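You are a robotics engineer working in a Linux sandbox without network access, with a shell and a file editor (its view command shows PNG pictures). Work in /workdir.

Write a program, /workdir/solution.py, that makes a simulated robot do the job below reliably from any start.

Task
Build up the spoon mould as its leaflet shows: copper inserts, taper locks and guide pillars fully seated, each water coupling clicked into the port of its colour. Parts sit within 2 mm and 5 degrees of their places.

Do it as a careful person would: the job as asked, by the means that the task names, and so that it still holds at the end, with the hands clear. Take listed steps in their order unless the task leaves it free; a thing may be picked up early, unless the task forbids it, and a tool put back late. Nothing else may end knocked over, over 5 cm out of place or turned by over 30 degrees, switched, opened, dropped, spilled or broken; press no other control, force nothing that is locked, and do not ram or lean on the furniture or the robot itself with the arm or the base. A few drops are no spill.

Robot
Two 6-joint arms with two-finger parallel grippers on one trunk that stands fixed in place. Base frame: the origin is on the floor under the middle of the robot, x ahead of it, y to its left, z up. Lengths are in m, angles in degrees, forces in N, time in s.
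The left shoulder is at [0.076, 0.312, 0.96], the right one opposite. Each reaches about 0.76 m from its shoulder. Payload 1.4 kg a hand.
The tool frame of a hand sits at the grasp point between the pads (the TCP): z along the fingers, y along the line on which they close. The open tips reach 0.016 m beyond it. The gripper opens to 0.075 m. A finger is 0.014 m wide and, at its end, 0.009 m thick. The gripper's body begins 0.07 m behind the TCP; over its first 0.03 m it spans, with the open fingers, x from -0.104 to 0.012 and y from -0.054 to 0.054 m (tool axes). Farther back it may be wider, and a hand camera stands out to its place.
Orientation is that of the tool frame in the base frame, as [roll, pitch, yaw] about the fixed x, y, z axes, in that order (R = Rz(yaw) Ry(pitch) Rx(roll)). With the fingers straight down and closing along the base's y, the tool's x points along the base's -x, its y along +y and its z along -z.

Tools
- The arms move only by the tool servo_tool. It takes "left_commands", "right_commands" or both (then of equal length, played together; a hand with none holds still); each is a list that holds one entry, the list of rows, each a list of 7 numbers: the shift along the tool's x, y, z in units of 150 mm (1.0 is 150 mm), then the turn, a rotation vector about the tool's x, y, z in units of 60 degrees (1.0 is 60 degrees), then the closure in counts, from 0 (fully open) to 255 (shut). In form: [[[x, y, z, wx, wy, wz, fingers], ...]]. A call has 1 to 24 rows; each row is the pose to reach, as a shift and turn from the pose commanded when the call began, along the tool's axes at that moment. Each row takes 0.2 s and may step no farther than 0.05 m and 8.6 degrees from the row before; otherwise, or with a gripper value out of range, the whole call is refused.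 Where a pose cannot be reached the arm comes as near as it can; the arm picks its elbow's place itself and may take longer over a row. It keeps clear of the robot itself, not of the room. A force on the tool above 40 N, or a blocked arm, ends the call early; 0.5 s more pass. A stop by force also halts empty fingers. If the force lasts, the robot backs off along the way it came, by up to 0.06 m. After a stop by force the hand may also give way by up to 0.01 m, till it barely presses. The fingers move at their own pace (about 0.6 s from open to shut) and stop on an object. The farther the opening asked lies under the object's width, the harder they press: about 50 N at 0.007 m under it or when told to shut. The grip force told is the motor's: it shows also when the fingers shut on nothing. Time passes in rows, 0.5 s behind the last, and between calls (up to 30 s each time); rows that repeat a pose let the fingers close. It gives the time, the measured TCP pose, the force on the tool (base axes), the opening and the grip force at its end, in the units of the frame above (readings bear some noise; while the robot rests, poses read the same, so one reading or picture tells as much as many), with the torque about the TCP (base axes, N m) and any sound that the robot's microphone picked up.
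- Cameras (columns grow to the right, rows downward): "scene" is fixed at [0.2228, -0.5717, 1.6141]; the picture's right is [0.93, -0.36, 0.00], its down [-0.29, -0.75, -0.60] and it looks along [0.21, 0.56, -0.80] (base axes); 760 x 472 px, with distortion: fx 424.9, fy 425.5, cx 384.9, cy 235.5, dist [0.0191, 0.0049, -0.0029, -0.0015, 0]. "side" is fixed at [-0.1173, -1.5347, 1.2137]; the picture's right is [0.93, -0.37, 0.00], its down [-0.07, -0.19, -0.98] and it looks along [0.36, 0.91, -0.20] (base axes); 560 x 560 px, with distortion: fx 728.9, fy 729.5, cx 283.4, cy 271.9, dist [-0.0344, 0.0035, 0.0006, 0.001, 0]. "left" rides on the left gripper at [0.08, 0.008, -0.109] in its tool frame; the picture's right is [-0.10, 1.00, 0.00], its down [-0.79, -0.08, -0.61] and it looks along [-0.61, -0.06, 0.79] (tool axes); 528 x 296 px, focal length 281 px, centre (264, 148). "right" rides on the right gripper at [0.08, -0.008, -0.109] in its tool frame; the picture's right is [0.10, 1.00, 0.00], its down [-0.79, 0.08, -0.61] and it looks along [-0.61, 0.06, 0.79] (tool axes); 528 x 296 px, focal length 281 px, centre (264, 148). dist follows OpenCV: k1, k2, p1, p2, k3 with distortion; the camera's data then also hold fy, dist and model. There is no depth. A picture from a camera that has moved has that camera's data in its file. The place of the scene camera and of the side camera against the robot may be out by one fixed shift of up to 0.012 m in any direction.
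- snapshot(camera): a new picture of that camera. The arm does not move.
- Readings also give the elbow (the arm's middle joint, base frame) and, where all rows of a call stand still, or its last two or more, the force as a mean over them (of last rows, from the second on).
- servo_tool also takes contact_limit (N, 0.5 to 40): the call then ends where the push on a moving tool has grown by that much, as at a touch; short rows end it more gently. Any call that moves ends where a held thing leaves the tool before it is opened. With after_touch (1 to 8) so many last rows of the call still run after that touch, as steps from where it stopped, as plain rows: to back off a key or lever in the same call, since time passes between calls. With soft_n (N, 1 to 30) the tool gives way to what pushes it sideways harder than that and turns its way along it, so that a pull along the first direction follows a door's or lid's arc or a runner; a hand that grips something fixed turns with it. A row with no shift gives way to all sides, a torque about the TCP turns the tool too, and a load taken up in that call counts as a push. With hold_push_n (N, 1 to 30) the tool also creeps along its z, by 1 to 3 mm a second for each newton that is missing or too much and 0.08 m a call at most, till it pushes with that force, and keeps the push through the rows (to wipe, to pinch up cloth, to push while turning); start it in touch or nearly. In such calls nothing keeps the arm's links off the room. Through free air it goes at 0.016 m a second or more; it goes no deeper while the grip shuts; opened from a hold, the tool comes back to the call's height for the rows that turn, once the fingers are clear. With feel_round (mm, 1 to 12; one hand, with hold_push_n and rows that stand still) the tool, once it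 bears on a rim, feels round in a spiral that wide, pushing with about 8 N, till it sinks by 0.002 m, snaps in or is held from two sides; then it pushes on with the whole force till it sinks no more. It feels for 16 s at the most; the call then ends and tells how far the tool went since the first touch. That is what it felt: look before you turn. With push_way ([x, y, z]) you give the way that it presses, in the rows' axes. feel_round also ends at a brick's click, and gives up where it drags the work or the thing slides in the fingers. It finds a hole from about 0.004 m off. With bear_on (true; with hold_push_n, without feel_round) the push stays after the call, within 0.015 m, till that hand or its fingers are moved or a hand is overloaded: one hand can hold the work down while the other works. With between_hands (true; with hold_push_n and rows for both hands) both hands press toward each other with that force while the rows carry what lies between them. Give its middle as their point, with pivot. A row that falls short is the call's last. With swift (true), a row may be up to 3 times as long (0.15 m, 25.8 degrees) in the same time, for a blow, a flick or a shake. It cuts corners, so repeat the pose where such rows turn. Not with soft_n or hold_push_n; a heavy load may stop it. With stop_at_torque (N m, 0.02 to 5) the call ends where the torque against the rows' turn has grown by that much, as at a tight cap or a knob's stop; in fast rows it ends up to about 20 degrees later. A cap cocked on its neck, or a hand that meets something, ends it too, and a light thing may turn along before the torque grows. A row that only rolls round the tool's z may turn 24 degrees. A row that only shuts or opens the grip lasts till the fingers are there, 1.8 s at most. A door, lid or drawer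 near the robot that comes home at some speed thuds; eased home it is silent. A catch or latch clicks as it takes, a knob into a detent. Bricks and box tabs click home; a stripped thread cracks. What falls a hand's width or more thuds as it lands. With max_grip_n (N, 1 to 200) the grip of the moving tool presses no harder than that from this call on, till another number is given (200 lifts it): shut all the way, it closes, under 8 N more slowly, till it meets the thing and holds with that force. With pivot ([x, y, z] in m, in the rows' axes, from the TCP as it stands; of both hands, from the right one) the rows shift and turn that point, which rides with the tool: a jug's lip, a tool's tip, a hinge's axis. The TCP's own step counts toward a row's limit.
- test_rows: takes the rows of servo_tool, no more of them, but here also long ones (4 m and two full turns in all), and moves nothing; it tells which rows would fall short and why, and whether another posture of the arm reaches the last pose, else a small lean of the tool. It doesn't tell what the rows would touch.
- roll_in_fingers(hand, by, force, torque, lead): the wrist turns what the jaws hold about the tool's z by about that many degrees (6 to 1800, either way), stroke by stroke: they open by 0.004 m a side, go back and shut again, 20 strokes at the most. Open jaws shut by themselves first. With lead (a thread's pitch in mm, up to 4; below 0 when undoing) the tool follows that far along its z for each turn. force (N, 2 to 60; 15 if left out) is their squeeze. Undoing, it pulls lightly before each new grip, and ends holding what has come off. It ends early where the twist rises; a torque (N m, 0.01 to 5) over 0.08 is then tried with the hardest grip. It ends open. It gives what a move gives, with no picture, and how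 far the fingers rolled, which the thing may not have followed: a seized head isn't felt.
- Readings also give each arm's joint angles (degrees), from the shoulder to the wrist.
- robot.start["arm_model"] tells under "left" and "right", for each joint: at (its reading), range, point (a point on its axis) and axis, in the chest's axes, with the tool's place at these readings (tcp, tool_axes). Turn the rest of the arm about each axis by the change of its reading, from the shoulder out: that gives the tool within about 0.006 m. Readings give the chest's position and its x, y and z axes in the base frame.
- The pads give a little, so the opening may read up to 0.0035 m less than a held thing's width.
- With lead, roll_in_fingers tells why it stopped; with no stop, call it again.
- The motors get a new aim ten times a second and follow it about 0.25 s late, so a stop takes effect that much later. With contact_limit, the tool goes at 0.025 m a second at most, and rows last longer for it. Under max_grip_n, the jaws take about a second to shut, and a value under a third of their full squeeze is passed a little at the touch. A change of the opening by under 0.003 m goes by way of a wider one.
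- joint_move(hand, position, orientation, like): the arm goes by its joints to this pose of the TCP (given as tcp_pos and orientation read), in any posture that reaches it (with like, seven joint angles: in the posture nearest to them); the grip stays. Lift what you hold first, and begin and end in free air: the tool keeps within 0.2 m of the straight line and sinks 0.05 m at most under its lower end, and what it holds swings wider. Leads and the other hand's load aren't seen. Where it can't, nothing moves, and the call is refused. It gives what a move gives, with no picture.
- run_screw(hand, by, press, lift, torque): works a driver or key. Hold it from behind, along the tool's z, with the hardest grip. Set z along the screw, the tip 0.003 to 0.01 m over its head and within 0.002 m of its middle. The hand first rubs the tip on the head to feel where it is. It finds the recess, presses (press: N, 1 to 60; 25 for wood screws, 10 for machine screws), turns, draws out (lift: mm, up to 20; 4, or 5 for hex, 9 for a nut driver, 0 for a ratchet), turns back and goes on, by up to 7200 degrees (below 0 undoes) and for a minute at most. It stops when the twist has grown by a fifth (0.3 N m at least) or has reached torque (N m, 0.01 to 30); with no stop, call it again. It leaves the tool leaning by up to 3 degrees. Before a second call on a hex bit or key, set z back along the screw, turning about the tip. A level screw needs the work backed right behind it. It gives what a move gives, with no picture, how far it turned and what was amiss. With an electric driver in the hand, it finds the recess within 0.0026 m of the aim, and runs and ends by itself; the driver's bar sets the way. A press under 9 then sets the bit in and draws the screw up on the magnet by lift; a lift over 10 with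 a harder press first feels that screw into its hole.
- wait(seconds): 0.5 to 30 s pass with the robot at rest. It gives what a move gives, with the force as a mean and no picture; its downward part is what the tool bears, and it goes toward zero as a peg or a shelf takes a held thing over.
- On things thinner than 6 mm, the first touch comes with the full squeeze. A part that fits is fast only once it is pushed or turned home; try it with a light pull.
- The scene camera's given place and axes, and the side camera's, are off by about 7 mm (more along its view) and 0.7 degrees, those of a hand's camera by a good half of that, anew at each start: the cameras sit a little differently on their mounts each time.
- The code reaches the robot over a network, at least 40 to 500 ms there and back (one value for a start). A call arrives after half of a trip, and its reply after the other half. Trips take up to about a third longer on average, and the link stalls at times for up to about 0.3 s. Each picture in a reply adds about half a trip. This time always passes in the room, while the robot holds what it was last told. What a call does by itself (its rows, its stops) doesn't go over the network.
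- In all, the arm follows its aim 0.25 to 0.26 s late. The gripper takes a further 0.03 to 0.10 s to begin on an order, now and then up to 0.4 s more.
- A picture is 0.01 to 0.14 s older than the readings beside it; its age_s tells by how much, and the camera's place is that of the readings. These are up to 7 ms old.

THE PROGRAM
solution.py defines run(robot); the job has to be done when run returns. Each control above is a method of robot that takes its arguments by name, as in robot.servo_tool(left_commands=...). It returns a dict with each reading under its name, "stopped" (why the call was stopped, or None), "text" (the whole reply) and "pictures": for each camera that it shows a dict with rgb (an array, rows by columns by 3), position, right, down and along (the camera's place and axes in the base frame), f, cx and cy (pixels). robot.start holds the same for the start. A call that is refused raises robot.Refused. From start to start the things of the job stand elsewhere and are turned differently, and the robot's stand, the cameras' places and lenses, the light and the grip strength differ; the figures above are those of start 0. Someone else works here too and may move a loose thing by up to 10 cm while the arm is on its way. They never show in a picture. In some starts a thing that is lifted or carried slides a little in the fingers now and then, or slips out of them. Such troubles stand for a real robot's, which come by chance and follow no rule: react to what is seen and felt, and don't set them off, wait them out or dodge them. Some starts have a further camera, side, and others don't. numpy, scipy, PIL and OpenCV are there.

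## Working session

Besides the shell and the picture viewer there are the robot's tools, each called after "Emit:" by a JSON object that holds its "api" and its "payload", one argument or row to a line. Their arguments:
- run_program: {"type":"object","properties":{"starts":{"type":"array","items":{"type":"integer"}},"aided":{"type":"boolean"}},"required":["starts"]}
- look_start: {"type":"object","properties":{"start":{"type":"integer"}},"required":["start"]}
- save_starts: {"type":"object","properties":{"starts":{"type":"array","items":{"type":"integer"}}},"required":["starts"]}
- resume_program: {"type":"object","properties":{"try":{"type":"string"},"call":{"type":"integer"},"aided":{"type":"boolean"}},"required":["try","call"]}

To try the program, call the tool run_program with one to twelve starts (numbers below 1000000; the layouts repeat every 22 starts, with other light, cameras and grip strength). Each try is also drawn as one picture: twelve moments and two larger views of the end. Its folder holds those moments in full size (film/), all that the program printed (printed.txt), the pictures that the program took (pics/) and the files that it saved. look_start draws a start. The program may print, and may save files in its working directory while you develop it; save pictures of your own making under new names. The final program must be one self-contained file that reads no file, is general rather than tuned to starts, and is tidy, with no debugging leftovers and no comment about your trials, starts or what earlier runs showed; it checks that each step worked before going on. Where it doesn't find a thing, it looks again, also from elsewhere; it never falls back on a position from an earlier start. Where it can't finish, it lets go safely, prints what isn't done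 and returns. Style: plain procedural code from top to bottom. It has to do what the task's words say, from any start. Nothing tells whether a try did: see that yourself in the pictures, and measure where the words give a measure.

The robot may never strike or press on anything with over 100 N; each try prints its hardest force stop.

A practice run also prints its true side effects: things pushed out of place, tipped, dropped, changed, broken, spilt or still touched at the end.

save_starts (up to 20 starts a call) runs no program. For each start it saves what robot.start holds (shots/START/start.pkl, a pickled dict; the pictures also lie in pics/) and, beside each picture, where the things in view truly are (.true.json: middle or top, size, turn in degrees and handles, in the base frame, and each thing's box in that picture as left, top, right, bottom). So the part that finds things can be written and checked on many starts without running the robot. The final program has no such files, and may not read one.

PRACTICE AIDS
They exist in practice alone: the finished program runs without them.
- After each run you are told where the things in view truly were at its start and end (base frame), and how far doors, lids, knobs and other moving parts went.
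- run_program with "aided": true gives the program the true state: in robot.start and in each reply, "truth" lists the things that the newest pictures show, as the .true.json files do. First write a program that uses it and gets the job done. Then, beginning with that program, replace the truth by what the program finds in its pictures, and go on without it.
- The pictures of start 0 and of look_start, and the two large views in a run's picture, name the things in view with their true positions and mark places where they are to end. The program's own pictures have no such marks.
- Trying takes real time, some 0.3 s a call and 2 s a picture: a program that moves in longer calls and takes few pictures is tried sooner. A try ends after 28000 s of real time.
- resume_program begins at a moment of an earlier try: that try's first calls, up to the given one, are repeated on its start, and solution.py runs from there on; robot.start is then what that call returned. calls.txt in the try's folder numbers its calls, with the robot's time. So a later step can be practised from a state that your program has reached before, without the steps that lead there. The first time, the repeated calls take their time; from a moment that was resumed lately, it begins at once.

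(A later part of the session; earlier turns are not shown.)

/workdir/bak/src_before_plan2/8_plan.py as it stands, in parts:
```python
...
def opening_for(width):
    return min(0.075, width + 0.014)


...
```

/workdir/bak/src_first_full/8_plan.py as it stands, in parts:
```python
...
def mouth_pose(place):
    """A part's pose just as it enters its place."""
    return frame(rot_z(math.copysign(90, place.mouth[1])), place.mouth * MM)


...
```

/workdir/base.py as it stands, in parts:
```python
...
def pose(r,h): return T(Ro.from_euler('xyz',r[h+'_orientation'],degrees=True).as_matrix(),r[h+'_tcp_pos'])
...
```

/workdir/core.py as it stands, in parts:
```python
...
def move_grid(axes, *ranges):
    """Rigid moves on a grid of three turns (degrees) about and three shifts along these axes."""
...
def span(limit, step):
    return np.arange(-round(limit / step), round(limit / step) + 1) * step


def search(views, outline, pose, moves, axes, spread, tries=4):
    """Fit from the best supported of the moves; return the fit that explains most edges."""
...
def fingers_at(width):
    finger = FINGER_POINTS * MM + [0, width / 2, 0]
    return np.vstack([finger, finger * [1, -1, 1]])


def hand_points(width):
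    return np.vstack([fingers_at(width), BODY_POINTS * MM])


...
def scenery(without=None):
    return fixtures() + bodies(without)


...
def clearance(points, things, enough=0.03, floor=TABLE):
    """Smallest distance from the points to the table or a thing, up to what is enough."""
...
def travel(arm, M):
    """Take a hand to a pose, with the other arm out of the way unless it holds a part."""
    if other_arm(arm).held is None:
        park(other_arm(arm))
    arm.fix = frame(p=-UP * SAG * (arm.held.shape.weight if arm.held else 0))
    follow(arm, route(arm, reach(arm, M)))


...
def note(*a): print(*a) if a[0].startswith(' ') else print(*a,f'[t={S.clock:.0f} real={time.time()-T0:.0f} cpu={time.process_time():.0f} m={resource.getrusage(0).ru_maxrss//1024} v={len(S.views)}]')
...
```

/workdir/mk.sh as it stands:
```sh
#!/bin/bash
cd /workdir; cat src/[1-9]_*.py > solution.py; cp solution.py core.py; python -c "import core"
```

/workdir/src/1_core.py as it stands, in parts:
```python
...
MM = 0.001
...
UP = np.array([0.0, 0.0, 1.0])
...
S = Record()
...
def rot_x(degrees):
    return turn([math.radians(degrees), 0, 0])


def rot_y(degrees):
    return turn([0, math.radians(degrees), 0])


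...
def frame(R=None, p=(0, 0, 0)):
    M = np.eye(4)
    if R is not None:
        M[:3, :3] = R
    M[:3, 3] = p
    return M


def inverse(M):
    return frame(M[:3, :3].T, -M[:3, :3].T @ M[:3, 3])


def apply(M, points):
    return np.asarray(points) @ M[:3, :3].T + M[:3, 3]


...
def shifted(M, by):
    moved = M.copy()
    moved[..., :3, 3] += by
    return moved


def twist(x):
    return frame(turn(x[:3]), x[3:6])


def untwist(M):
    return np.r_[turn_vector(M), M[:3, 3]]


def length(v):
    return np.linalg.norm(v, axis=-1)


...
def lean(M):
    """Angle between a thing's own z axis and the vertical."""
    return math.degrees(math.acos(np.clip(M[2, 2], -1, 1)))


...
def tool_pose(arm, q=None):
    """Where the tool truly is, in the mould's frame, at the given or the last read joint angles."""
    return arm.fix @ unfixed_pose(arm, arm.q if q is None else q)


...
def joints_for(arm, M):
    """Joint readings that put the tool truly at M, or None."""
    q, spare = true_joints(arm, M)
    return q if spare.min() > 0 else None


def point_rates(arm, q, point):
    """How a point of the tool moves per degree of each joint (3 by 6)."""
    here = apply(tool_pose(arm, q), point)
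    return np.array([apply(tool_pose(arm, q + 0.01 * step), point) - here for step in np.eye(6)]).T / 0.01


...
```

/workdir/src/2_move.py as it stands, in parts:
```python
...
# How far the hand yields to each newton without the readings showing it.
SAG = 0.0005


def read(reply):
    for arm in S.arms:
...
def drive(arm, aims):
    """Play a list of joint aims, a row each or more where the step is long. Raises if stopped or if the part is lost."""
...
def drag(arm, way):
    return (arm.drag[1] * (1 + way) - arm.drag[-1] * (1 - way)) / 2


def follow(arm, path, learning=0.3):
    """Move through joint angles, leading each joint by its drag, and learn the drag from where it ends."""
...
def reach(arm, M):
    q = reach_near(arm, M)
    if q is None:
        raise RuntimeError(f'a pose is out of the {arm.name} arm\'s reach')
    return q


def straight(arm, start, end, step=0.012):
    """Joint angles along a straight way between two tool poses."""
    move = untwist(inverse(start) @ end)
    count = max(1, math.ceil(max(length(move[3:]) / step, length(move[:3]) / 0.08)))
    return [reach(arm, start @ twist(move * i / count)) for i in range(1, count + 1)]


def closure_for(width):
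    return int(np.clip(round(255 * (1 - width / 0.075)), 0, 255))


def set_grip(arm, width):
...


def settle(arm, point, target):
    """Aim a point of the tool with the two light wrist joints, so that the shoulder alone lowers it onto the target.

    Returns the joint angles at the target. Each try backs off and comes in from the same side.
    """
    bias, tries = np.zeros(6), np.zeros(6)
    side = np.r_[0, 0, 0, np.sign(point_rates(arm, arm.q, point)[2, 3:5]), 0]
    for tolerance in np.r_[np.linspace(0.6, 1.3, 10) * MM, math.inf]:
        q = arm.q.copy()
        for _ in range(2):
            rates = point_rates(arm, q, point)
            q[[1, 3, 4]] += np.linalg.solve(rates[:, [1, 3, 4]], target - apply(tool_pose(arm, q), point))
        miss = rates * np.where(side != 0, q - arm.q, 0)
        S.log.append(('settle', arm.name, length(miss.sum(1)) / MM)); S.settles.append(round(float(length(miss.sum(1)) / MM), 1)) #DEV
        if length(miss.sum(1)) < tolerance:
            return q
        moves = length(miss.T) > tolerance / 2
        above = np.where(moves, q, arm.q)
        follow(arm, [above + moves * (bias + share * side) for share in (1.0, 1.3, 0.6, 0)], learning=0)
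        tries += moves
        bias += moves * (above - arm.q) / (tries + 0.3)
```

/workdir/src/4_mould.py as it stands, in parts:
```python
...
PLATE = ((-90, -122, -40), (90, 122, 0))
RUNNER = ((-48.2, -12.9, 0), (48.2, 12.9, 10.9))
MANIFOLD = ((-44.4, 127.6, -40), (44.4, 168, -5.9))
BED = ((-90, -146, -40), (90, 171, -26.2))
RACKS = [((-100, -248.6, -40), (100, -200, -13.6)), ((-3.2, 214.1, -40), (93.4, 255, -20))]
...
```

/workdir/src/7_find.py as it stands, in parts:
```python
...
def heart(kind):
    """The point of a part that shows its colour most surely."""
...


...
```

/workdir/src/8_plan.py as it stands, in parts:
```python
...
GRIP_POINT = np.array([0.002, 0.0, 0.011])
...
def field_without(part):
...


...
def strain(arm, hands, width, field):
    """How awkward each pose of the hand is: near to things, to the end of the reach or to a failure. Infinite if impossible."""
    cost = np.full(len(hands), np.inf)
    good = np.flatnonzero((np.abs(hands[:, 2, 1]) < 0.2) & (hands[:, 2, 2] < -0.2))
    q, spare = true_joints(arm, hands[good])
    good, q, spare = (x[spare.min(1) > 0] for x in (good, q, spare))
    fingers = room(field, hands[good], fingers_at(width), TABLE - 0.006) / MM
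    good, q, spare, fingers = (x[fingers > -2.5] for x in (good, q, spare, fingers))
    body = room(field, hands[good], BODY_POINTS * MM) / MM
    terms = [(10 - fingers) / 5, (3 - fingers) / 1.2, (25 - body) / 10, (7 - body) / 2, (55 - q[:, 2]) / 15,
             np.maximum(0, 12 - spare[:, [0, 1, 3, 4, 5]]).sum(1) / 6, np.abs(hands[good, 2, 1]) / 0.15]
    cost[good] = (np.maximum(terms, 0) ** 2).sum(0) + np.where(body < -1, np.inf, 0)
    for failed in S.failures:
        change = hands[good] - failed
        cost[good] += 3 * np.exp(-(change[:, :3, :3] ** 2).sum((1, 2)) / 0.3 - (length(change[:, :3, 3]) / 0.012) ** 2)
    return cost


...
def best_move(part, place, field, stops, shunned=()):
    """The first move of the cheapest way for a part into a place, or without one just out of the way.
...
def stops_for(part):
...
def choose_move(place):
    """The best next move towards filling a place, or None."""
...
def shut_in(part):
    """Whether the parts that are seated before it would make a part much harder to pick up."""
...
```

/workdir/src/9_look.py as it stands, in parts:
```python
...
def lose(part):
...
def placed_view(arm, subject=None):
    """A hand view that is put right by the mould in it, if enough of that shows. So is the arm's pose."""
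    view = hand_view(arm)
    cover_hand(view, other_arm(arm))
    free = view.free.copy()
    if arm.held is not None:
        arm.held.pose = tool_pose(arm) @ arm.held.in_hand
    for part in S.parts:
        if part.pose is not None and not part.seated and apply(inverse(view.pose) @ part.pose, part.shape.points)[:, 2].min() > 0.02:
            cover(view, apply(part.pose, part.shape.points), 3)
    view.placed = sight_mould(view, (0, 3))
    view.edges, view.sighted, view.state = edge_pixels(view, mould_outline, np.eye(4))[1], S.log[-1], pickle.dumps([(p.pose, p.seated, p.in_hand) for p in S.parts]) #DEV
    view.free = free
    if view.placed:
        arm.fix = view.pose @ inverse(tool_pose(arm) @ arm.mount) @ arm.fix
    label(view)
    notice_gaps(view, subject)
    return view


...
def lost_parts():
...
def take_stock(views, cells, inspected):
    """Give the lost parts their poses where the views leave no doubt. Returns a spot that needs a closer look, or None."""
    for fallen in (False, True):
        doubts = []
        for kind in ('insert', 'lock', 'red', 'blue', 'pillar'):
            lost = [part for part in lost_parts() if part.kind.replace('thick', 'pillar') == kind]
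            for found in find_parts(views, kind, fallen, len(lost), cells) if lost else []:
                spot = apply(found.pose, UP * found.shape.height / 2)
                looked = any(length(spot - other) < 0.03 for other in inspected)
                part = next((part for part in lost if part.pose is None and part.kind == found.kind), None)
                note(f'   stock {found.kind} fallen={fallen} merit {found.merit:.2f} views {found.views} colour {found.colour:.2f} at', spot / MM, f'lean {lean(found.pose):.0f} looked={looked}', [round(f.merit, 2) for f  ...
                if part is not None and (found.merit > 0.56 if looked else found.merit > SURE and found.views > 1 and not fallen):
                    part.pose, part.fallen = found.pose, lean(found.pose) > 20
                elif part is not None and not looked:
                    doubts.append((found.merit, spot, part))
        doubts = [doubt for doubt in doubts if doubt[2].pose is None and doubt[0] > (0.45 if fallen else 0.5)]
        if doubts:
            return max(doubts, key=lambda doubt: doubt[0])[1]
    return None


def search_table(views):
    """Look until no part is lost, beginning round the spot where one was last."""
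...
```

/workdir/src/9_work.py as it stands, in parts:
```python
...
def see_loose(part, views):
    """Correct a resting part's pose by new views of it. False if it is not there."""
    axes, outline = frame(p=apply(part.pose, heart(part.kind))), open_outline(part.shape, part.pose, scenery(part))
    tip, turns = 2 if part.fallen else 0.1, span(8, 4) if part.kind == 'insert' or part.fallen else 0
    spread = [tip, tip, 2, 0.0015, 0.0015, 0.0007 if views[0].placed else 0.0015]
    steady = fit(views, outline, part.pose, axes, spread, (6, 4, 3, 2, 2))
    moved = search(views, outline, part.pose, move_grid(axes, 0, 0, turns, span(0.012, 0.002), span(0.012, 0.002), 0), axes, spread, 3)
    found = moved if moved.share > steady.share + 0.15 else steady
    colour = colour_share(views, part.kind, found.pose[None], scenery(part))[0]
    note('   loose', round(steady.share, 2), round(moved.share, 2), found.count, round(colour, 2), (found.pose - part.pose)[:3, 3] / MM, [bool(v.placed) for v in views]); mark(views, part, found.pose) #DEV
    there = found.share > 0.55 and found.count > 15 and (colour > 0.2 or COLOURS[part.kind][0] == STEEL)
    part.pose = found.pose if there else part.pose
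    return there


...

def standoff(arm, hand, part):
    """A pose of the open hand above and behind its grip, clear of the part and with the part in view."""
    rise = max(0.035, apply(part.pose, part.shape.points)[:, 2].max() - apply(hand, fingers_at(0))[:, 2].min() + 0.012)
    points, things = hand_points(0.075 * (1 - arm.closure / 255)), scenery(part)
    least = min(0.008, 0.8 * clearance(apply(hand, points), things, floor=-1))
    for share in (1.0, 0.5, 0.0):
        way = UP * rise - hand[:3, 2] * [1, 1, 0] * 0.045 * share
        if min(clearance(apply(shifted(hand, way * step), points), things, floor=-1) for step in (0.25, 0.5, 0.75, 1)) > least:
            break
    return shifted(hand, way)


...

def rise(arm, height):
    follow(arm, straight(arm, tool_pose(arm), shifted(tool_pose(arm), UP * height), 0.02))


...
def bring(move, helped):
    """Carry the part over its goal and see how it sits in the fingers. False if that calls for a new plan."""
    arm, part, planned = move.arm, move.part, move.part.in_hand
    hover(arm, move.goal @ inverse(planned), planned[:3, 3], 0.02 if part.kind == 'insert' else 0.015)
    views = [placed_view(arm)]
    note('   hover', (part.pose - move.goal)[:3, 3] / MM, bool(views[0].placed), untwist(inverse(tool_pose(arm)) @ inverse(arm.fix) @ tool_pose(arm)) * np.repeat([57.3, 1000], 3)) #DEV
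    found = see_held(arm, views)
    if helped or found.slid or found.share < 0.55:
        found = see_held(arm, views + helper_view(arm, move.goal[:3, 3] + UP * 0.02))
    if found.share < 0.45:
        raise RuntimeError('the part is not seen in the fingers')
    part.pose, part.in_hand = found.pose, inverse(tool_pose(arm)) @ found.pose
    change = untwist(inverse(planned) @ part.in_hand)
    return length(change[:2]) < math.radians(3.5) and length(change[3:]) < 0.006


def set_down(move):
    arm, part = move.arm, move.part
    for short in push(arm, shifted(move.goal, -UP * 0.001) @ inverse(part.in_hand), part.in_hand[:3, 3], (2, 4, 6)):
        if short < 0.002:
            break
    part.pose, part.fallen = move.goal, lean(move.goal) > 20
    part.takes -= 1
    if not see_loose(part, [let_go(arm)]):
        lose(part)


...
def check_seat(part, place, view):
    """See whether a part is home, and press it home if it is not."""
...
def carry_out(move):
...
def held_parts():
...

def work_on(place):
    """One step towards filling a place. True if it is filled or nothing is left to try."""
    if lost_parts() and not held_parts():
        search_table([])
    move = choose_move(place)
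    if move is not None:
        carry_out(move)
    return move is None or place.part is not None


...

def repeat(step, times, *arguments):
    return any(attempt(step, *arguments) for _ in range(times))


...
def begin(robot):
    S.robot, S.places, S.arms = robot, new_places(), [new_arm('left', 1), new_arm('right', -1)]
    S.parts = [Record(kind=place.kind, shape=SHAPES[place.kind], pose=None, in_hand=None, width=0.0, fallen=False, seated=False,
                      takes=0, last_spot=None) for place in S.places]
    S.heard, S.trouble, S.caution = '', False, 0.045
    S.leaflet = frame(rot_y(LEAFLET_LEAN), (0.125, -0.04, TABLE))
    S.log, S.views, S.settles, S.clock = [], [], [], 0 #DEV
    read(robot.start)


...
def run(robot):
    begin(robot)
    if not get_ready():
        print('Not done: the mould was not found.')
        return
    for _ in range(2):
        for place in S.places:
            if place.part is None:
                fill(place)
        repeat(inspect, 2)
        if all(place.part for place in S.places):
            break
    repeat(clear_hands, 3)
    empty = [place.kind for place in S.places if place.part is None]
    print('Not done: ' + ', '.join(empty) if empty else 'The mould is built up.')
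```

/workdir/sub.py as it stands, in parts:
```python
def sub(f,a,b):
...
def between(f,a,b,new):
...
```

```bash
cd /workdir && cat src/7_find.py; cat lg.sh; cat ld.py; cat t40.py; ls runs
```

```text
# ---------------------------------------------------------------- finding things on the table

UNSEEN, OTHER, GREEN, STEEL, COPPER, DARK, RED, BLUE = range(8)
SURE = 0.62
# For each kind: its colour, and points inside it (mm) that show in that colour from all sides.
COLOURS = {'insert': (COPPER, [(x, y, 13) for x in (-21, 0, 19) for y in (-10, 10)]),
           'lock': (DARK, [(0, 0, 7), (0, 0, 17), (0, 0, 26)]),
           'red': (RED, [(0, 0, 20), (0, 0, 24)]), 'blue': (BLUE, [(0, 0, 20), (0, 0, 24)]),
           'pillar': (STEEL, [(0, 0, 28), (0, 0, 66), (0, 0, 72)]), 'thick': (STEEL, [(0, 0, 28), (0, 0, 66), (0, 0, 72)])}
LYING_LEANS = {'lock': (90,), 'red': (62, 90, 118), 'blue': (62, 90, 118), 'pillar': (94,), 'thick': (94,)}


def tints(view):
    """Redness, blueness and brightness of each pixel, as logarithms."""
    c = np.log(cv2.GaussianBlur(view.rgb.astype(np.float32), (0, 0), 0.7) + 6)
    return np.dstack([c[..., 0] - c[..., 1], c[..., 2] - c[..., 1], c[..., 1]])


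def table_grid(step, height=0.0):
    x, y = np.meshgrid(*(np.arange(a * MM, b * MM, step) for a, b in zip(TABLE_LOW, TABLE_HIGH)), indexing='ij')
    return np.c_[x.ravel(), y.ravel(), np.full(x.size, TABLE + height)]


def in_sight(view, points, things):
    seen = (sample(view.free, project(view, points)) > 0) & (apply(inverse(view.pose), points)[:, 2] > 0.04)
    if seen.any():
        seen[seen] = ~hidden(things, points[seen], view.pose[:3, 3])
    return seen


def table_colour(views):
    """The table's tints in these views of one camera."""
    points, things = table_grid(0.01), scenery()
    points = points[points[:, 0] < 0.1]
    return np.median(np.vstack([sample(tints(view), project(view, points[in_sight(view, points, things)])) for view in views]), 0)


def label(view):
    """Sort a view's pixels by their colour against the table's."""
    red, blue, light = np.moveaxis(tints(view) - view.arm.table, 2, 0)
    view.labels = np.select([red > 0.75, (red < -0.2) & (blue - red > 0.55), (light < -1.05) & (np.abs(red) < 0.4) & (blue < 0.45),
                             (red > 0.24) & (blue < 0.04), (np.abs(red) > 0.3) | (np.abs(blue) > 0.3), red + blue > 0.09],
                            [RED, BLUE, DARK, COPPER, OTHER, STEEL], GREEN).astype(np.uint8)


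def colours_at(views, points, things):
    """The colour that each view shows at each point."""
    found = np.zeros((len(views), len(points)), int)
    for row, view in zip(found, views):
        seen = in_sight(view, points, things)
        columns, rows = project(view, points[seen]).round().astype(int).T
        row[seen] = view.labels[rows, columns]
    return found


def find_leaflet(views):
    """The leaflet's pose, from where the green of the table ends at its edges."""
    rims = [((0, y, 0), (0, 0, 5)) for y in range(-200, 201, 25)]
    rims += [((0, 210 * way, z), (0, -5 * way, 0)) for way in (1, -1) for z in range(8, 70, 12)]
    places, inward = np.array(rims).transpose(1, 0, 2) * MM
    things = [block(np.eye(4), *box) for box in [PLATE] + RACKS + NEIGHBOURS]
    middle = np.array([0.0, 0.15, 0.0])
    for limits, steps in (((9, 0.056, 0.16), (3, 0.008, 0.01)), ((2, 0.006, 0.015), (1, 0.002, 0.003))):
        grid = middle + np.stack(np.meshgrid(*map(span, limits, steps)), -1).reshape(-1, 3)
        poses = np.array([frame(rot_z(yaw) @ rot_y(LEAFLET_LEAN), (x, y, TABLE)) for yaw, x, y in grid])
        inner, outer = (colours_at(views, apply_each(poses, places + way * inward).reshape(-1, 3), things) for way in (1, -1))
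        score = ((inner == STEEL) & (outer == GREEN)).reshape(len(views), len(grid), -1).sum((0, 2))
        middle = grid[score.argmax()]
    S.log.append(('leaflet', middle, score.max())) #DEV
    return poses[score.argmax()]


def heart(kind):
    """The point of a part that shows its colour most surely."""
    return {'insert': 13, 'lock': 17, 'red': 22, 'blue': 22}.get(kind, 70) * MM * UP


def rests(kind, fallen):
    """The poses in which a part can rest with its heart above the origin."""
    if kind == 'insert':
        turns = [rot_x(90), rot_x(-90), rot_x(180), rot_y(90), rot_y(-90)] if fallen else [np.eye(3)]
    else:
        turns = [rot_y(tilt) for tilt in LYING_LEANS[kind]] if fallen else [np.eye(3)]
    poses = []
    for R in turns:
        middle, low = R @ heart(kind), (SHAPES[kind].points @ R.T)[:, 2].min()
        yaws = range(0, 360 if fallen else 180, 15) if fallen or kind == 'insert' else [0]
        poses += [frame(rot_z(yaw)) @ frame(R, -np.r_[middle[:2], low]) for yaw in yaws]
    return poses


def open_outline(shape, pose, things):
    """A part's outline without the edges that other things hide when it is near this pose."""
    def outline(eye):
        edges = shape.outline(eye)
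        return edges[~hidden(things, apply(pose, edges[:, :3] * MM), apply(pose, eye * MM))]
    return outline


def colour_share(views, kind, poses, things):
    """For each pose of a part, how well the views agree with its colour."""
    colour, probes = COLOURS[kind]
    points = apply_each(poses, np.array(probes) * MM)
    found = colours_at(views, points.reshape(-1, 3), things).reshape(len(views), len(poses), -1)
    return ((found == colour).sum((0, 2)) / ((found != UNSEEN).sum((0, 2)) + 0.5 * len(probes)))


def nearest_views(views, point, things, count):
    seeing = [view for view in views if in_sight(view, point[None], things)[0]]
    return sorted(seeing, key=lambda view: length(view.pose[:3, 3] - point))[:count]


def floor_under(points):
    """Height of what a part would rest on at these places."""
    heights = np.full(len(points), TABLE)
    for low, high in [BED, PLATE, MANIFOLD] + RACKS:
        heights[((points[:, :2] > np.array(low[:2]) * MM) & (points[:, :2] < np.array(high[:2]) * MM)).all(1)] = high[2] * MM
    return heights


def open_cells(step):
    """Places where a loose part may be."""
    cells = table_grid(step)
    sheet = apply(inverse(S.leaflet), cells)
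    cells[:, 2] = floor_under(cells)
    return cells[(sheet[:, 0] < 0) | (np.abs(sheet[:, 1]) > 0.212)]


def guesses(views, kind, fallen, things, cells):
    """Likely poses of a part of this kind over these cells, the best first."""
    shape, postures, colour = SHAPES[kind], rests(kind, fallen), COLOURS[kind][0]
    rises = np.array([apply(pose, heart(kind))[2] for pose in postures])
    found = colours_at(views, cells + UP * rises.mean(), things)
    cells = cells[(found == colour).sum(0) / ((found != UNSEEN).sum(0) + 0.5) > 0.4]
    tiles, best = np.floor(cells / [0.04, 0.04, 0.005]), []
    for tile in np.unique(tiles, axis=0):
        spots = cells[(tiles == tile).all(1)]
        near = nearest_views(views, spots.mean(0) + UP * rises.mean(), things, 6)
        poses = np.array([[shifted(posture, spot) for spot in spots] for posture in postures])
        shares = colour_share(views, kind, poses.reshape(-1, 4, 4), things).reshape(poses.shape[:2])
        for row, share in zip(poses, shares):
            good = share > max(0.35, 0.7 * shares.max())
            if near and good.any():
                middle = row[good][good.sum() // 2]
                outline = open_outline(shape, middle, things)
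                support, count = sum(np.array(edge_scores(view, outline, middle, row[good] @ inverse(middle))) for view in near)
                score = support / (count + 30)
                best.append((score.max(), row[good][score.argmax()]))
    return sorted(best, key=lambda pair: -pair[0])


def fit_part(views, kind, pose, things, loose=False):
    """Fit a resting part to the views; loose if it may lean on something."""
    middle = apply(pose, heart(kind))
    near = nearest_views(views, middle, things, 8)
    if not near:
        return Record(kind=kind, pose=pose, share=0.0, count=0, merit=0.0, colour=0.0, views=0)
    tip, rise = (8, 0.003) if loose else (0.1, 0.0005)
    found = fit(near, open_outline(SHAPES[kind], pose, things), pose, frame(p=middle), [tip, tip, 8, 0.004, 0.004, rise], (4, 3, 2, 2))
    found.kind, found.shape, found.views = kind, SHAPES[kind], len(near)
    found.colour = colour_share(views, kind, found.pose[None], things)[0]
    found.merit = found.share * found.count / (found.count + 20) * min(1, found.colour / 0.5)
    return found


def variants(kind, pose):
    """Other readings of the same edges: the other way round, or the other size of pillar."""
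    centre = frame(p=UP * {'red': 0.023, 'blue': 0.023}.get(kind, SHAPES[kind].height / 2))
    turns = [rot_z(180), rot_x(180), rot_y(180)] if kind == 'insert' else [rot_x(180)]
    poses = [pose] + [pose @ centre @ frame(R) @ inverse(centre) for R in turns]
    poses = [other for other in poses if lean(pose) > 20 or lean(other) < 20]
    return [(name, other) for name in (('pillar', 'thick') if kind == 'pillar' else (kind,)) for other in poses]


def find_parts(views, kind, fallen, count, cells):
    """Up to so many parts of a kind that no known part accounts for, the surest first."""
    things, found = scenery(), []
    candidates = [pose for score, pose in guesses(views, kind, fallen, things, cells) if score > 0.04]
    for _ in range(count + 10):
        bodies = [body for one in S.parts + found if one.pose is not None for body in part_blocks(one)]
        candidates = [pose for pose in candidates if clearance(apply(pose, SHAPES[kind].points), bodies, floor=-1) > -0.003]
        if not candidates or sum(one.merit > SURE for one in found) >= count:
            break
        close = [length(apply(pose, heart(kind)) - apply(candidates[0], heart(kind))) < 0.012 for pose in candidates]
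        rivals = [pose for pose, near in zip(candidates, close) if near][:4]
        candidates = [pose for pose, near in zip(candidates, close) if not near]
        rough = max((fit_part(views, kind, pose, things, fallen) for pose in rivals), key=lambda one: one.merit)
        if rough.merit > 0.3:
            fits = [fit_part(views, name, pose, things, fallen) for name, pose in variants(kind, rough.pose)]
            fits.sort(key=lambda one: -one.merit)
            fits[0].fits = fits #DEV
            found += fits[:1] if fits[0].merit > 0.4 else []
    return sorted(found, key=lambda one: -one.merit)


#!/bin/bash
# lg.sh RUN:START [grep -v pattern]
grep -v "${2:-push\|at grip\|shut\|hover\|settle\|SAID\|inside\|loose\|held\|in place}" runs/${1/:/_start}/log.txt | sed 's/real=[0-9]* //; s/  */ /g' | cut -c1-${W:-140}
from core import *
import core
import pickle,glob,json,sys,time
np.set_printoptions(precision=2,suppress=True,linewidth=190)
def load(d):
    if isinstance(d,int): d=sorted(glob.glob(f'runs/0*_start{d}/S.pkl'))[0][:-6]
    elif '/' not in d: d=sorted(glob.glob('runs/'+d.replace(':','_start')+('' if ':' in d else '*')))[0]
    core.restore(d+'/S.pkl');return S
def pic(v,sc=1,marks=(),dim=True,crop=None):
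    im=v.rgb.copy()
    if dim: im[v.free==0]=im[v.free==0]*[.6,.4,.6]
    if crop is not None:
        c,w,h=crop;o=np.round(np.array(c)-np.array([w,h])/2/sc)
        im=cv2.warpAffine(im,np.array([[sc,0,-o[0]*sc+sc/2-.5],[0,sc,-o[1]*sc+sc/2-.5]]),(w,h),flags=cv2.INTER_CUBIC)
    else: im=cv2.resize(im,None,fx=sc,fy=sc,interpolation=cv2.INTER_CUBIC);o=0
    for U,col in marks:
        for u in U:
            if np.abs(u).max()<3000: cv2.circle(im,tuple(np.round(((u-o+.5)*sc-.5)*16).astype(int).tolist()),12,col,-1,cv2.LINE_AA,4)
    return np.ascontiguousarray((im[::-1,::-1] if getattr(v,'arm',None) else im)[:,:,::-1])
def sheet(ims,cols,out='v/a.png'):
    h=max(i.shape[0] for i in ims);w=max(i.shape[1] for i in ims);ims=[cv2.copyMakeBorder(i,0,h-i.shape[0],0,w-i.shape[1],0) for i in ims]
    while len(ims)%cols: ims.append(ims[0]*0)
    cv2.imwrite(out,np.vstack([np.hstack(ims[k:k+cols]) for k in range(0,len(ims),cols)]))
def text(im,t): cv2.putText(im,str(t),(3,14),0,.5,(0,255,255),1);return im
HAVE=[0,1,2,3,5,7,10,11,14,15,18]
def old(n):
    s=pickle.load(open(sorted(glob.glob(f'runs/0*_start{n}/S.pkl'))[0],'rb'))
    S.base=s['first_base'];S.places=new_places();S.log=[];S.arms=s['arms'];S.views=s['views'][1:];S.parts=[]
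    for v in S.views: v.image=cv2.GaussianBlur(np.sqrt(v.rgb.astype(np.float32)*255),(0,0),.6);v.ridges=edge_field(v.image,.8,1.3)
    return true_parts(n)
def rd(d): return sorted(glob.glob('runs/'+d.replace(':','_start')))[0]
def resurvey(d,quiet=False):
    core.restore(rd(d)+'/S0.pkl',False)
    S.views=S.views[:15];S.log=[];S.places=new_places();S.caution=.03
    S.parts=[Record(kind=p.kind,shape=SHAPES[p.kind],pose=None,in_hand=None,width=0.,fallen=False,seated=False,takes=0,last_spot=None,failed=[]) for p in S.places]
    S.leaflet=frame(rot_y(LEAFLET_LEAN),(0.125,-0.04,TABLE))
    for a in S.arms:
        q=a.q;a.__dict__.update(vars(new_arm(a.name,a.side)));calibrate(a);a.q=rest_joints(a);own=[];m=False
        for v in [v for v in S.views if v.arm is a]:
            revive(v);v.free[3:-3,3:-3]=1;own.append(v);m=m or measure_mount(a,own);learn_from(v,(8,) if len(a.sights)<2 else (0,8))
        for v in own:
            if not v.placed: learn_from(v,(0,3))
        a.table=table_colour(own)
        for v in own: label(v)
    S.leaflet=find_leaflet(S.views);S.field=distance_field(fixtures())
    if not quiet: print(d,' '.join(f'{l[1][0]}{l[2]}:{l[3]:.2f}' for l in S.log if l[0]=='sight'),S.log[-1][1:])
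    return S.views
SURV={0:'018:110',1:'017:1',2:'017:2',3:'018:113',4:'019:114',5:'018:115',6:'019:116',7:'018:117',8:'018:118',9:'017:9',10:'018:120',11:'019:121',12:'019:122',13:'018:123',14:'018:124',15:'020:15',16:'020:16',17:'020:17',18:'020:18',19:'020:19',20:'020:20',21:'020:21'}
FALL={(7,'blue'):(104,60,-.025),(7,'pillar'):(178,94,-.030),(11,'blue'):(21,90,-.0305),(13,'blue'):(17,90,-.0305)}
def world(n):
    core.restore(f'v/surv{n}.pkl',False);S.views=[];S.log=[];S.places=new_places();S.failures=[]
    B=S.base
    if n==11: S.base=inverse(frame(None,[.525,0,.78]))
    T=true_parts(n);S.base=B;S.parts=[]
    for place in S.places:
        p=next(p for p in T if p.kind==place.kind);T=[o for o in T if o is not p];S.parts.append(p);p.failed=[];p.width=0
        if p.tilt:
            c=apply(p.pose,[0,0,.011 if p.kind=='blue' else .01]);b=FALL[n,p.kind]
            R=rot_z(b[0])@rot_y(b[1]);p.pose=frame(R,np.r_[c[:2],b[2]]-R[:,2]*p.shape.height/2)
    for a in S.arms: a.q=rest_joints(a);a.held=None;a.fix=np.eye(4)
    S.field=distance_field(fixtures())
from ld import *
def show(m,k):
    hand=m.part.pose@m.hold;T=scenery(m.part);fc=clearance(apply(hand,fingers_at(min(.075,m.width+.01))),T,floor=-1);bc=clearance(apply(hand,BODY_POINTS*MM),T)
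    out.append(f'{k}{m.part.kind[0]}{m.arm.name[0].upper()}{m.cost:.0f}'+('>' if m.place is None else '')+(f'{(m.part.pose[:2,3]*1000).round().astype(int)}'+str(m.note).replace(' ','')+f'f{fc*1000:.0f}b{bc*1000:.0f}' if m.cost>8 or fc<.004 else ''))
    m.part.pose=m.goal;m.part.fallen=lean(m.goal)>20
for n in eval(sys.argv[1]):
    world(n);t=time.process_time();out=[]
    for p in loose_parts():
        if shut_in(p): show(best_move(p,None,field_without(p),stops_for(p)),'EARLY:')
    out.append(f'({time.process_time()-t:.0f}s)')
    for place in S.places:
        for k in range(5):
            m=choose_move(place)
            if m is None:
                p=next(p for p in S.parts if p.kind==place.kind and not p.seated)
                out.append(f'{place.kind}:NONE{(p.pose[:2,3]*1000).round().astype(int)}');p.pose=seat_pose(place);p.seated=True;place.part=p;break
            show(m,'')
            if m.place: m.part.pose=seat_pose(place);m.part.seated=True;place.part=m.part;break
    print(n,f'{time.process_time()-t:.0f}s',*out,flush=True)
002_start1
004_start0
005_start1
005_start10
006_start0
007_start22
008_start44
009_start0
009_start15
010_start1
010_start10
010_start11
010_start13
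010_start14
010_start18
010_start2
010_start3
010_start5
010_start7
011_start0
012_start0
013_start0
014_start0
015_start0
016_start0
017_start1
017_start2
017_start9
018_start110
018_start113
018_start114
018_start115
018_start116
018_start117
018_start118
018_start120
018_start121
018_start122
018_start123
018_start124
019_start114
019_start116
019_start121
019_start122
020_start15
020_start16
020_start17
020_start18
020_start19
020_start20
020_start21
021_start21
022_start21
023_start21
024_start21
```

```bash
cd /workdir && cat sub.py && cat > e100.py <<'EOF'
from sub import *
W='src/9_work.py'
sub(W,"""    moved = search(views, outline, part.pose, move_grid(axes, 0, 0, turns, span(0.012, 0.002), span(0.012, 0.002), 0), axes, spread, 3)
    found = moved if moved.share > steady.share + 0.15 else steady
""","""    moved = search(views, outline, part.pose, move_grid(axes, 0, 0, turns, span(0.006, 0.002), span(0.006, 0.002), 0), axes, spread, 3)
    found = moved if moved.share > max(0.7, steady.share + 0.15) and moved.count > 30 else steady
""")
between(W,"def standoff(","def rise(",'''def opening_for(move):
    """How wide the fingers come to a part: with as much room to it as to what stands beside it."""
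    hand, things = move.part.pose @ move.hold, scenery(move.part)
    widths = np.minimum(move.width + np.arange(0.020, 0.005, -0.002), 0.075)
    return max(widths, key=lambda width: min((width - move.width) / 2, clearance(apply(hand, fingers_at(width)), things, floor=-1)))


def standoff(arm, hand, part):
    """A pose of the open hand straight above its grip, clear of the part and of its neighbours."""
    points, things = hand_points(0.075 * (1 - arm.closure / 255)), scenery(part)
    least = max(0.035, apply(part.pose, part.shape.points)[:, 2].max() - apply(hand, fingers_at(0))[:, 2].min() + 0.012)
    for height in least + np.arange(4) * 0.01:
        above = shifted(hand, UP * height)
        if clearance(apply(above, points), things) > 0.01 or joints_for(arm, shifted(above, UP * 0.01)) is None:
            break
    return above


def close_in(arm, hand, above):
    """Line the open fingers up over a part, and sink them round it with every joint going on the way it came."""
    start, path = reach(arm, above), straight(arm, above, hand)
    sinking = np.sign(np.where(np.abs(path[-1] - start) > 0.2, path[-1] - start, start - arm.q) + 1e-9)
    way, bias = np.r_[sinking[0], 1, sinking[2:]], np.zeros(6)
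    for tolerance in np.linspace(1.2, 3, 5) * MM:
        follow(arm, [start + bias - way * BACK_OFF * share for share in (0.7, 1, 0.6, 0.3, 0)], learning=0)
        miss = point_rates(arm, start, GRIP_POINT) @ (arm.q - start)
        note('   lined', miss / MM, arm.q - start, way) #DEV
        if length(miss * [1, 1, 0.7]) < tolerance:
            break
        bias += 0.8 * (start - arm.q)
    lead = arm.aim - start + drag(arm, sinking) - drag(arm, way)
    drive(arm, [q + lead for q in path + path[-1:]])
    note('   sunk', (apply(tool_pose(arm), GRIP_POINT) - apply(hand, GRIP_POINT)) / MM, arm.q - path[-1]) #DEV
    creep_down(arm, GRIP_POINT, apply(hand, GRIP_POINT)[2])
    miss = apply(tool_pose(arm), GRIP_POINT) - apply(hand, GRIP_POINT)
    note('   at grip', miss / MM) #DEV
    if length(miss) > 0.005:
        raise RuntimeError('the fingers did not get to the part')


def take(move):
    """Grip a part. False if it is not where it was."""
    arm, part, planned = move.arm, move.part, move.part.pose
    arm.closure = closure_for(opening_for(move))
    travel(arm, standoff(arm, part.pose @ move.hold, part))
    if not see_loose(part, [placed_view(arm, part)]) and not part.confirmed:
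        lose(part)
        return False
    if length(apply(part.pose, heart(part.kind)) - apply(planned, heart(part.kind))) > 0.004:
        return False
    hand, pads = part.pose @ move.hold, frame(p=GRIP_POINT)
    part.takes, part.confirmed = part.takes + 1, False
    S.failures.append(hand)
    close_in(arm, hand, standoff(arm, hand, part))
    error = untwist(inverse(pads) @ inverse(tool_pose(arm)) @ hand @ pads)
    set_grip(arm, 0)
    note('   shut', arm.width) #DEV
    if not 0.6 * move.width < arm.width < move.width + 0.003:
        raise RuntimeError('the fingers did not close on the part')
    S.failures.pop()
    part.in_hand = pads @ twist(error * [0, 1, 0, 1, 0, 1]) @ inverse(pads) @ inverse(move.hold)
    arm.held, part.width = part, arm.width
    return True


''')
sub(W,"""    if found.share < 0.45:
        raise RuntimeError('the part is not seen in the fingers')
""","""    part.doubts = part.doubts + 1 if found.share < 0.45 else 0
    if part.doubts:
        return part.doubts > 1
""")
between(W,"def set_down(","    part.pose, part.fallen = move.goal",'''def set_down(move):
    """Put the held part on the table and let go."""
    arm, part = move.arm, move.part
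    follow(arm, straight(arm, tool_pose(arm), shifted(move.goal, -UP * 0.003) @ inverse(part.in_hand), 0.005), learning=0)
    note('   down', (tool_pose(arm) @ part.in_hand - move.goal)[:3, 3] / MM, lean(tool_pose(arm) @ part.in_hand), lean(move.goal)) #DEV
    creep_down(arm, part.in_hand[:3, 3], move.goal[2, 3])
    note('   down', (tool_pose(arm) @ part.in_hand - move.goal)[:3, 3] / MM) #DEV
    move.goal[:2, 3] = (tool_pose(arm) @ part.in_hand)[:2, 3]
''')
between(W,"def work_on(","def repeat(",'''def recover_parts(place):
    """Find the parts that are lost; one that was last at the mouth of the place may have gone in."""
    for part in lost_parts():
        if part.kind == place.kind and part.last_spot is not None and length((part.last_spot - place.mouth * MM)[:2]) < 0.02:
            part.pose = mouth_pose(place)
            check_seat(part, place, None)
    if lost_parts():
        search_table([])


def work_on(place):
    """One step towards filling a place. True if it is filled or nothing is left to try."""
    if any(part.doubts == 1 for part in held_parts()):
        empty_hands()
    if not held_parts():
        recover_parts(place)
    move = None if place.part else choose_move(place)
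    if move is not None:
        carry_out(move)
    return move is None or place.part is not None


def put_aside(part):
    """One step towards setting a part down on the free table. False if there is no way."""
    move = best_move(part, None, field_without(part), 2 if part.in_hand is not None else stops_for(part))
    if move.cost < math.inf:
        carry_out(move)
    return move.cost < math.inf


def empty_hands():
    """One step towards setting a held part down. True once the hands are empty."""
    for part in held_parts():
        put_aside(part)
    return not held_parts()


def free_up(part):
    """One step towards getting a part out before the others shut it in. True if that needs no more."""
    if lost_parts() and not held_parts():
        search_table([])
    return part.pose is None or not (part.in_hand is not None or shut_in(part)) or not put_aside(part)


''')
sub(W,"takes=0, last_spot=None) for place in S.places]","takes=0, doubts=0, confirmed=False, last_spot=None) for place in S.places]")
sub(W,"S.heard, S.trouble, S.caution = '', False, 0.045","S.heard, S.trouble, S.failures, S.caution = '', False, [], 0.045")
sub(W,"""    for _ in range(2):
        for place in S.places:""","""    for part in S.parts:
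        repeat(free_up, 5, part)
        repeat(empty_hands, 4)
    for _ in range(2):
        for place in S.places:""")
sub('src/9_look.py',"""                    part.pose, part.fallen = found.pose, lean(found.pose) > 20
""","""                    part.pose, part.fallen = found.pose, lean(found.pose) > 20
                    part.confirmed = part.last_spot is not None and length(found.pose[:3, 3] - part.last_spot) < 0.005
""")
sub('src/2_move.py',"SAG = 0.0005\n","SAG = 0.0005\n# How far each joint draws back before it comes in again from one side.\nBACK_OFF = np.array([0.6, 2.0, 0.8, 1.0, 1.0, 1.0])\n")
sub('src/2_move.py',"def settle(",'''def creep_down(arm, point, height):
    """Let the shoulder lower a point of the tool to a height that it has stopped just short of."""
    for _ in range(2):
        high = apply(tool_pose(arm), point)[2] - height
        if 0.0012 < high < 0.008:
            drive(arm, [arm.aim - [0, high / point_rates(arm, arm.q, point)[2, 1], 0, 0, 0, 0]] * 2)


def settle(''')
sub('src/8_plan.py',"np.where(body < -1, np.inf, 0)","np.where(body < -3, np.inf, 0)")
sub('src/7_find.py',"""    for low, high in [BED, PLATE, MANIFOLD] + RACKS:
""","""    pockets = [(place.mouth - (19, 31, 0), place.mouth + (19, 31, 11 if place.part else -13)) for place in S.places[:4]]
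    for low, high in [BED, PLATE, MANIFOLD, RUNNER] + RACKS + pockets:
""")
sub('src/7_find.py',"turns = [rot_x(90), rot_x(-90), rot_x(180), rot_y(90), rot_y(-90)] if fallen","turns = [np.eye(3), rot_x(90), rot_x(-90), rot_x(180), rot_y(90), rot_y(-90)] if fallen")
EOF
python e100.py && ./mk.sh && python chk.py; grep -n "def set_down" -A16 src/9_work.py
```

```text
def sub(f,a,b):
    f='/workdir/src/'+f; s=open(f).read(); assert s.count(a)==1,(f,a[:60],s.count(a)); open(f,'w').write(s.replace(a,b))
def between(f,a,b,new):
    s=open('src/'+f).read();i=s.index(a);j=s.index(b,i) if b else len(s);open('src/'+f,'w').write(s[:i]+new+s[j:])
180:def set_down(move):
181-    arm, part = move.arm, move.part
182-    for short in push(arm, shifted(move.goal, -UP * 0.001) @ inverse(part.in_hand), part.in_hand[:3, 3], (2, 4, 6)):
183-        if short < 0.002:
184-            break
185-    part.pose, part.fallen = move.goal, lean(move.goal) > 20
186-    part.takes -= 1
187-    if not see_loose(part, [let_go(arm)]):
188-        lose(part)
189-
190-
191-def free_depth(move):
192-    """How deep the hand can take the part into its place before it meets something."""
193-    part, things = move.part, scenery(move.part)
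194-    for depth in np.arange(SEAT_DEPTH[part.kind], move.depth, -0.001):
195-        hand = shifted(move.goal, -UP * depth) @ inverse(part.in_hand)
196-        if clearance(apply(hand, fingers_at(part.width + 0.011)), things) > 0.001 and clearance(apply(hand, BODY_POINTS * MM), things) > 0.005:Traceback (most recent call last):
  File "/workdir/e100.py", line 3, in <module>
    sub(W,"""    moved = search(views, outline, part.pose, move_grid(axes, 0, 0, turns, span(0.012, 0.002), span(0.012, 0.002), 0), axes, spread, 3)
    ~~~^^^^^^^^^^^^^^^^^^^^^^^^^^^^^^^^^^^^^^^^^^^^^^^^^^^^^^^^^^^^^^^^^^^^^^^^^^^^^^^^^^^^^^^^^^^^^^^^^^^^^^^^^^^^^^^^^^^^^^^^^^^^^^^^^^^^^^^^^^^^^
        found = moved if moved.share > steady.share + 0.15 else steady
        ^^^^^^^^^^^^^^^^^^^^^^^^^^^^^^^^^^^^^^^^^^^^^^^^^^^^^^^^^^^^^^
    ""","""    moved = search(views, outline, part.pose, move_grid(axes, 0, 0, turns, span(0.006, 0.002), span(0.006, 0.002), 0), axes, spread, 3)
    ^^^^^^^^^^^^^^^^^^^^^^^^^^^^^^^^^^^^^^^^^^^^^^^^^^^^^^^^^^^^^^^^^^^^^^^^^^^^^^^^^^^^^^^^^^^^^^^^^^^^^^^^^^^^^^^^^^^^^^^^^^^^^^^^^^^^^^^^^^^^^^
        found = moved if moved.share > max(0.7, steady.share + 0.15) and moved.count > 30 else steady
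        ^^^^^^^^^^^^^^^^^^^^^^^^^^^^^^^^^^^^^^^^^^^^^^^^^^^^^^^^^^^^^^^^^^^^^^^^^^^^^^^^^^^^^^^^^^^^^
    """)
    ^^^^
  File "/workdir/sub.py", line 2, in sub
    f='/workdir/src/'+f; s=open(f).read(); assert s.count(a)==1,(f,a[:60],s.count(a)); open(f,'w').write(s.replace(a,b))
                           ~~~~^^^
FileNotFoundError: [Errno 2] No such file or directory: '/workdir/src/src/9_work.py'
```

```bash
cd /workdir && sed -i "s#'src/#'#g" e100.py && python e100.py && ./mk.sh && python chk.py; grep -n "def set_down" -A16 src/9_work.py
```

```text
unused local eye finger_outline
unused local k true_parts
unused local None run
unused {'sys', 'true_parts', 'restore'}
194:def set_down(move):
195-    """Put the held part on the table and let go."""
196-    arm, part = move.arm, move.part
197-    follow(arm, straight(arm, tool_pose(arm), shifted(move.goal, -UP * 0.003) @ inverse(part.in_hand), 0.005), learning=0)
198-    note('   down', (tool_pose(arm) @ part.in_hand - move.goal)[:3, 3] / MM, lean(tool_pose(arm) @ part.in_hand), lean(move.goal)) #DEV
199-    creep_down(arm, part.in_hand[:3, 3], move.goal[2, 3])
200-    note('   down', (tool_pose(arm) @ part.in_hand - move.goal)[:3, 3] / MM) #DEV
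201-    move.goal[:2, 3] = (tool_pose(arm) @ part.in_hand)[:2, 3]
202-    part.pose, part.fallen = move.goal, lean(move.goal) > 20
203-    part.takes -= 1
204-    if not see_loose(part, [let_go(arm)]):
205-        lose(part)
206-
207-
208-def free_depth(move):
209-    """How deep the hand can take the part into its place before it meets something."""
210-    part, things = move.part, scenery(move.part)
```

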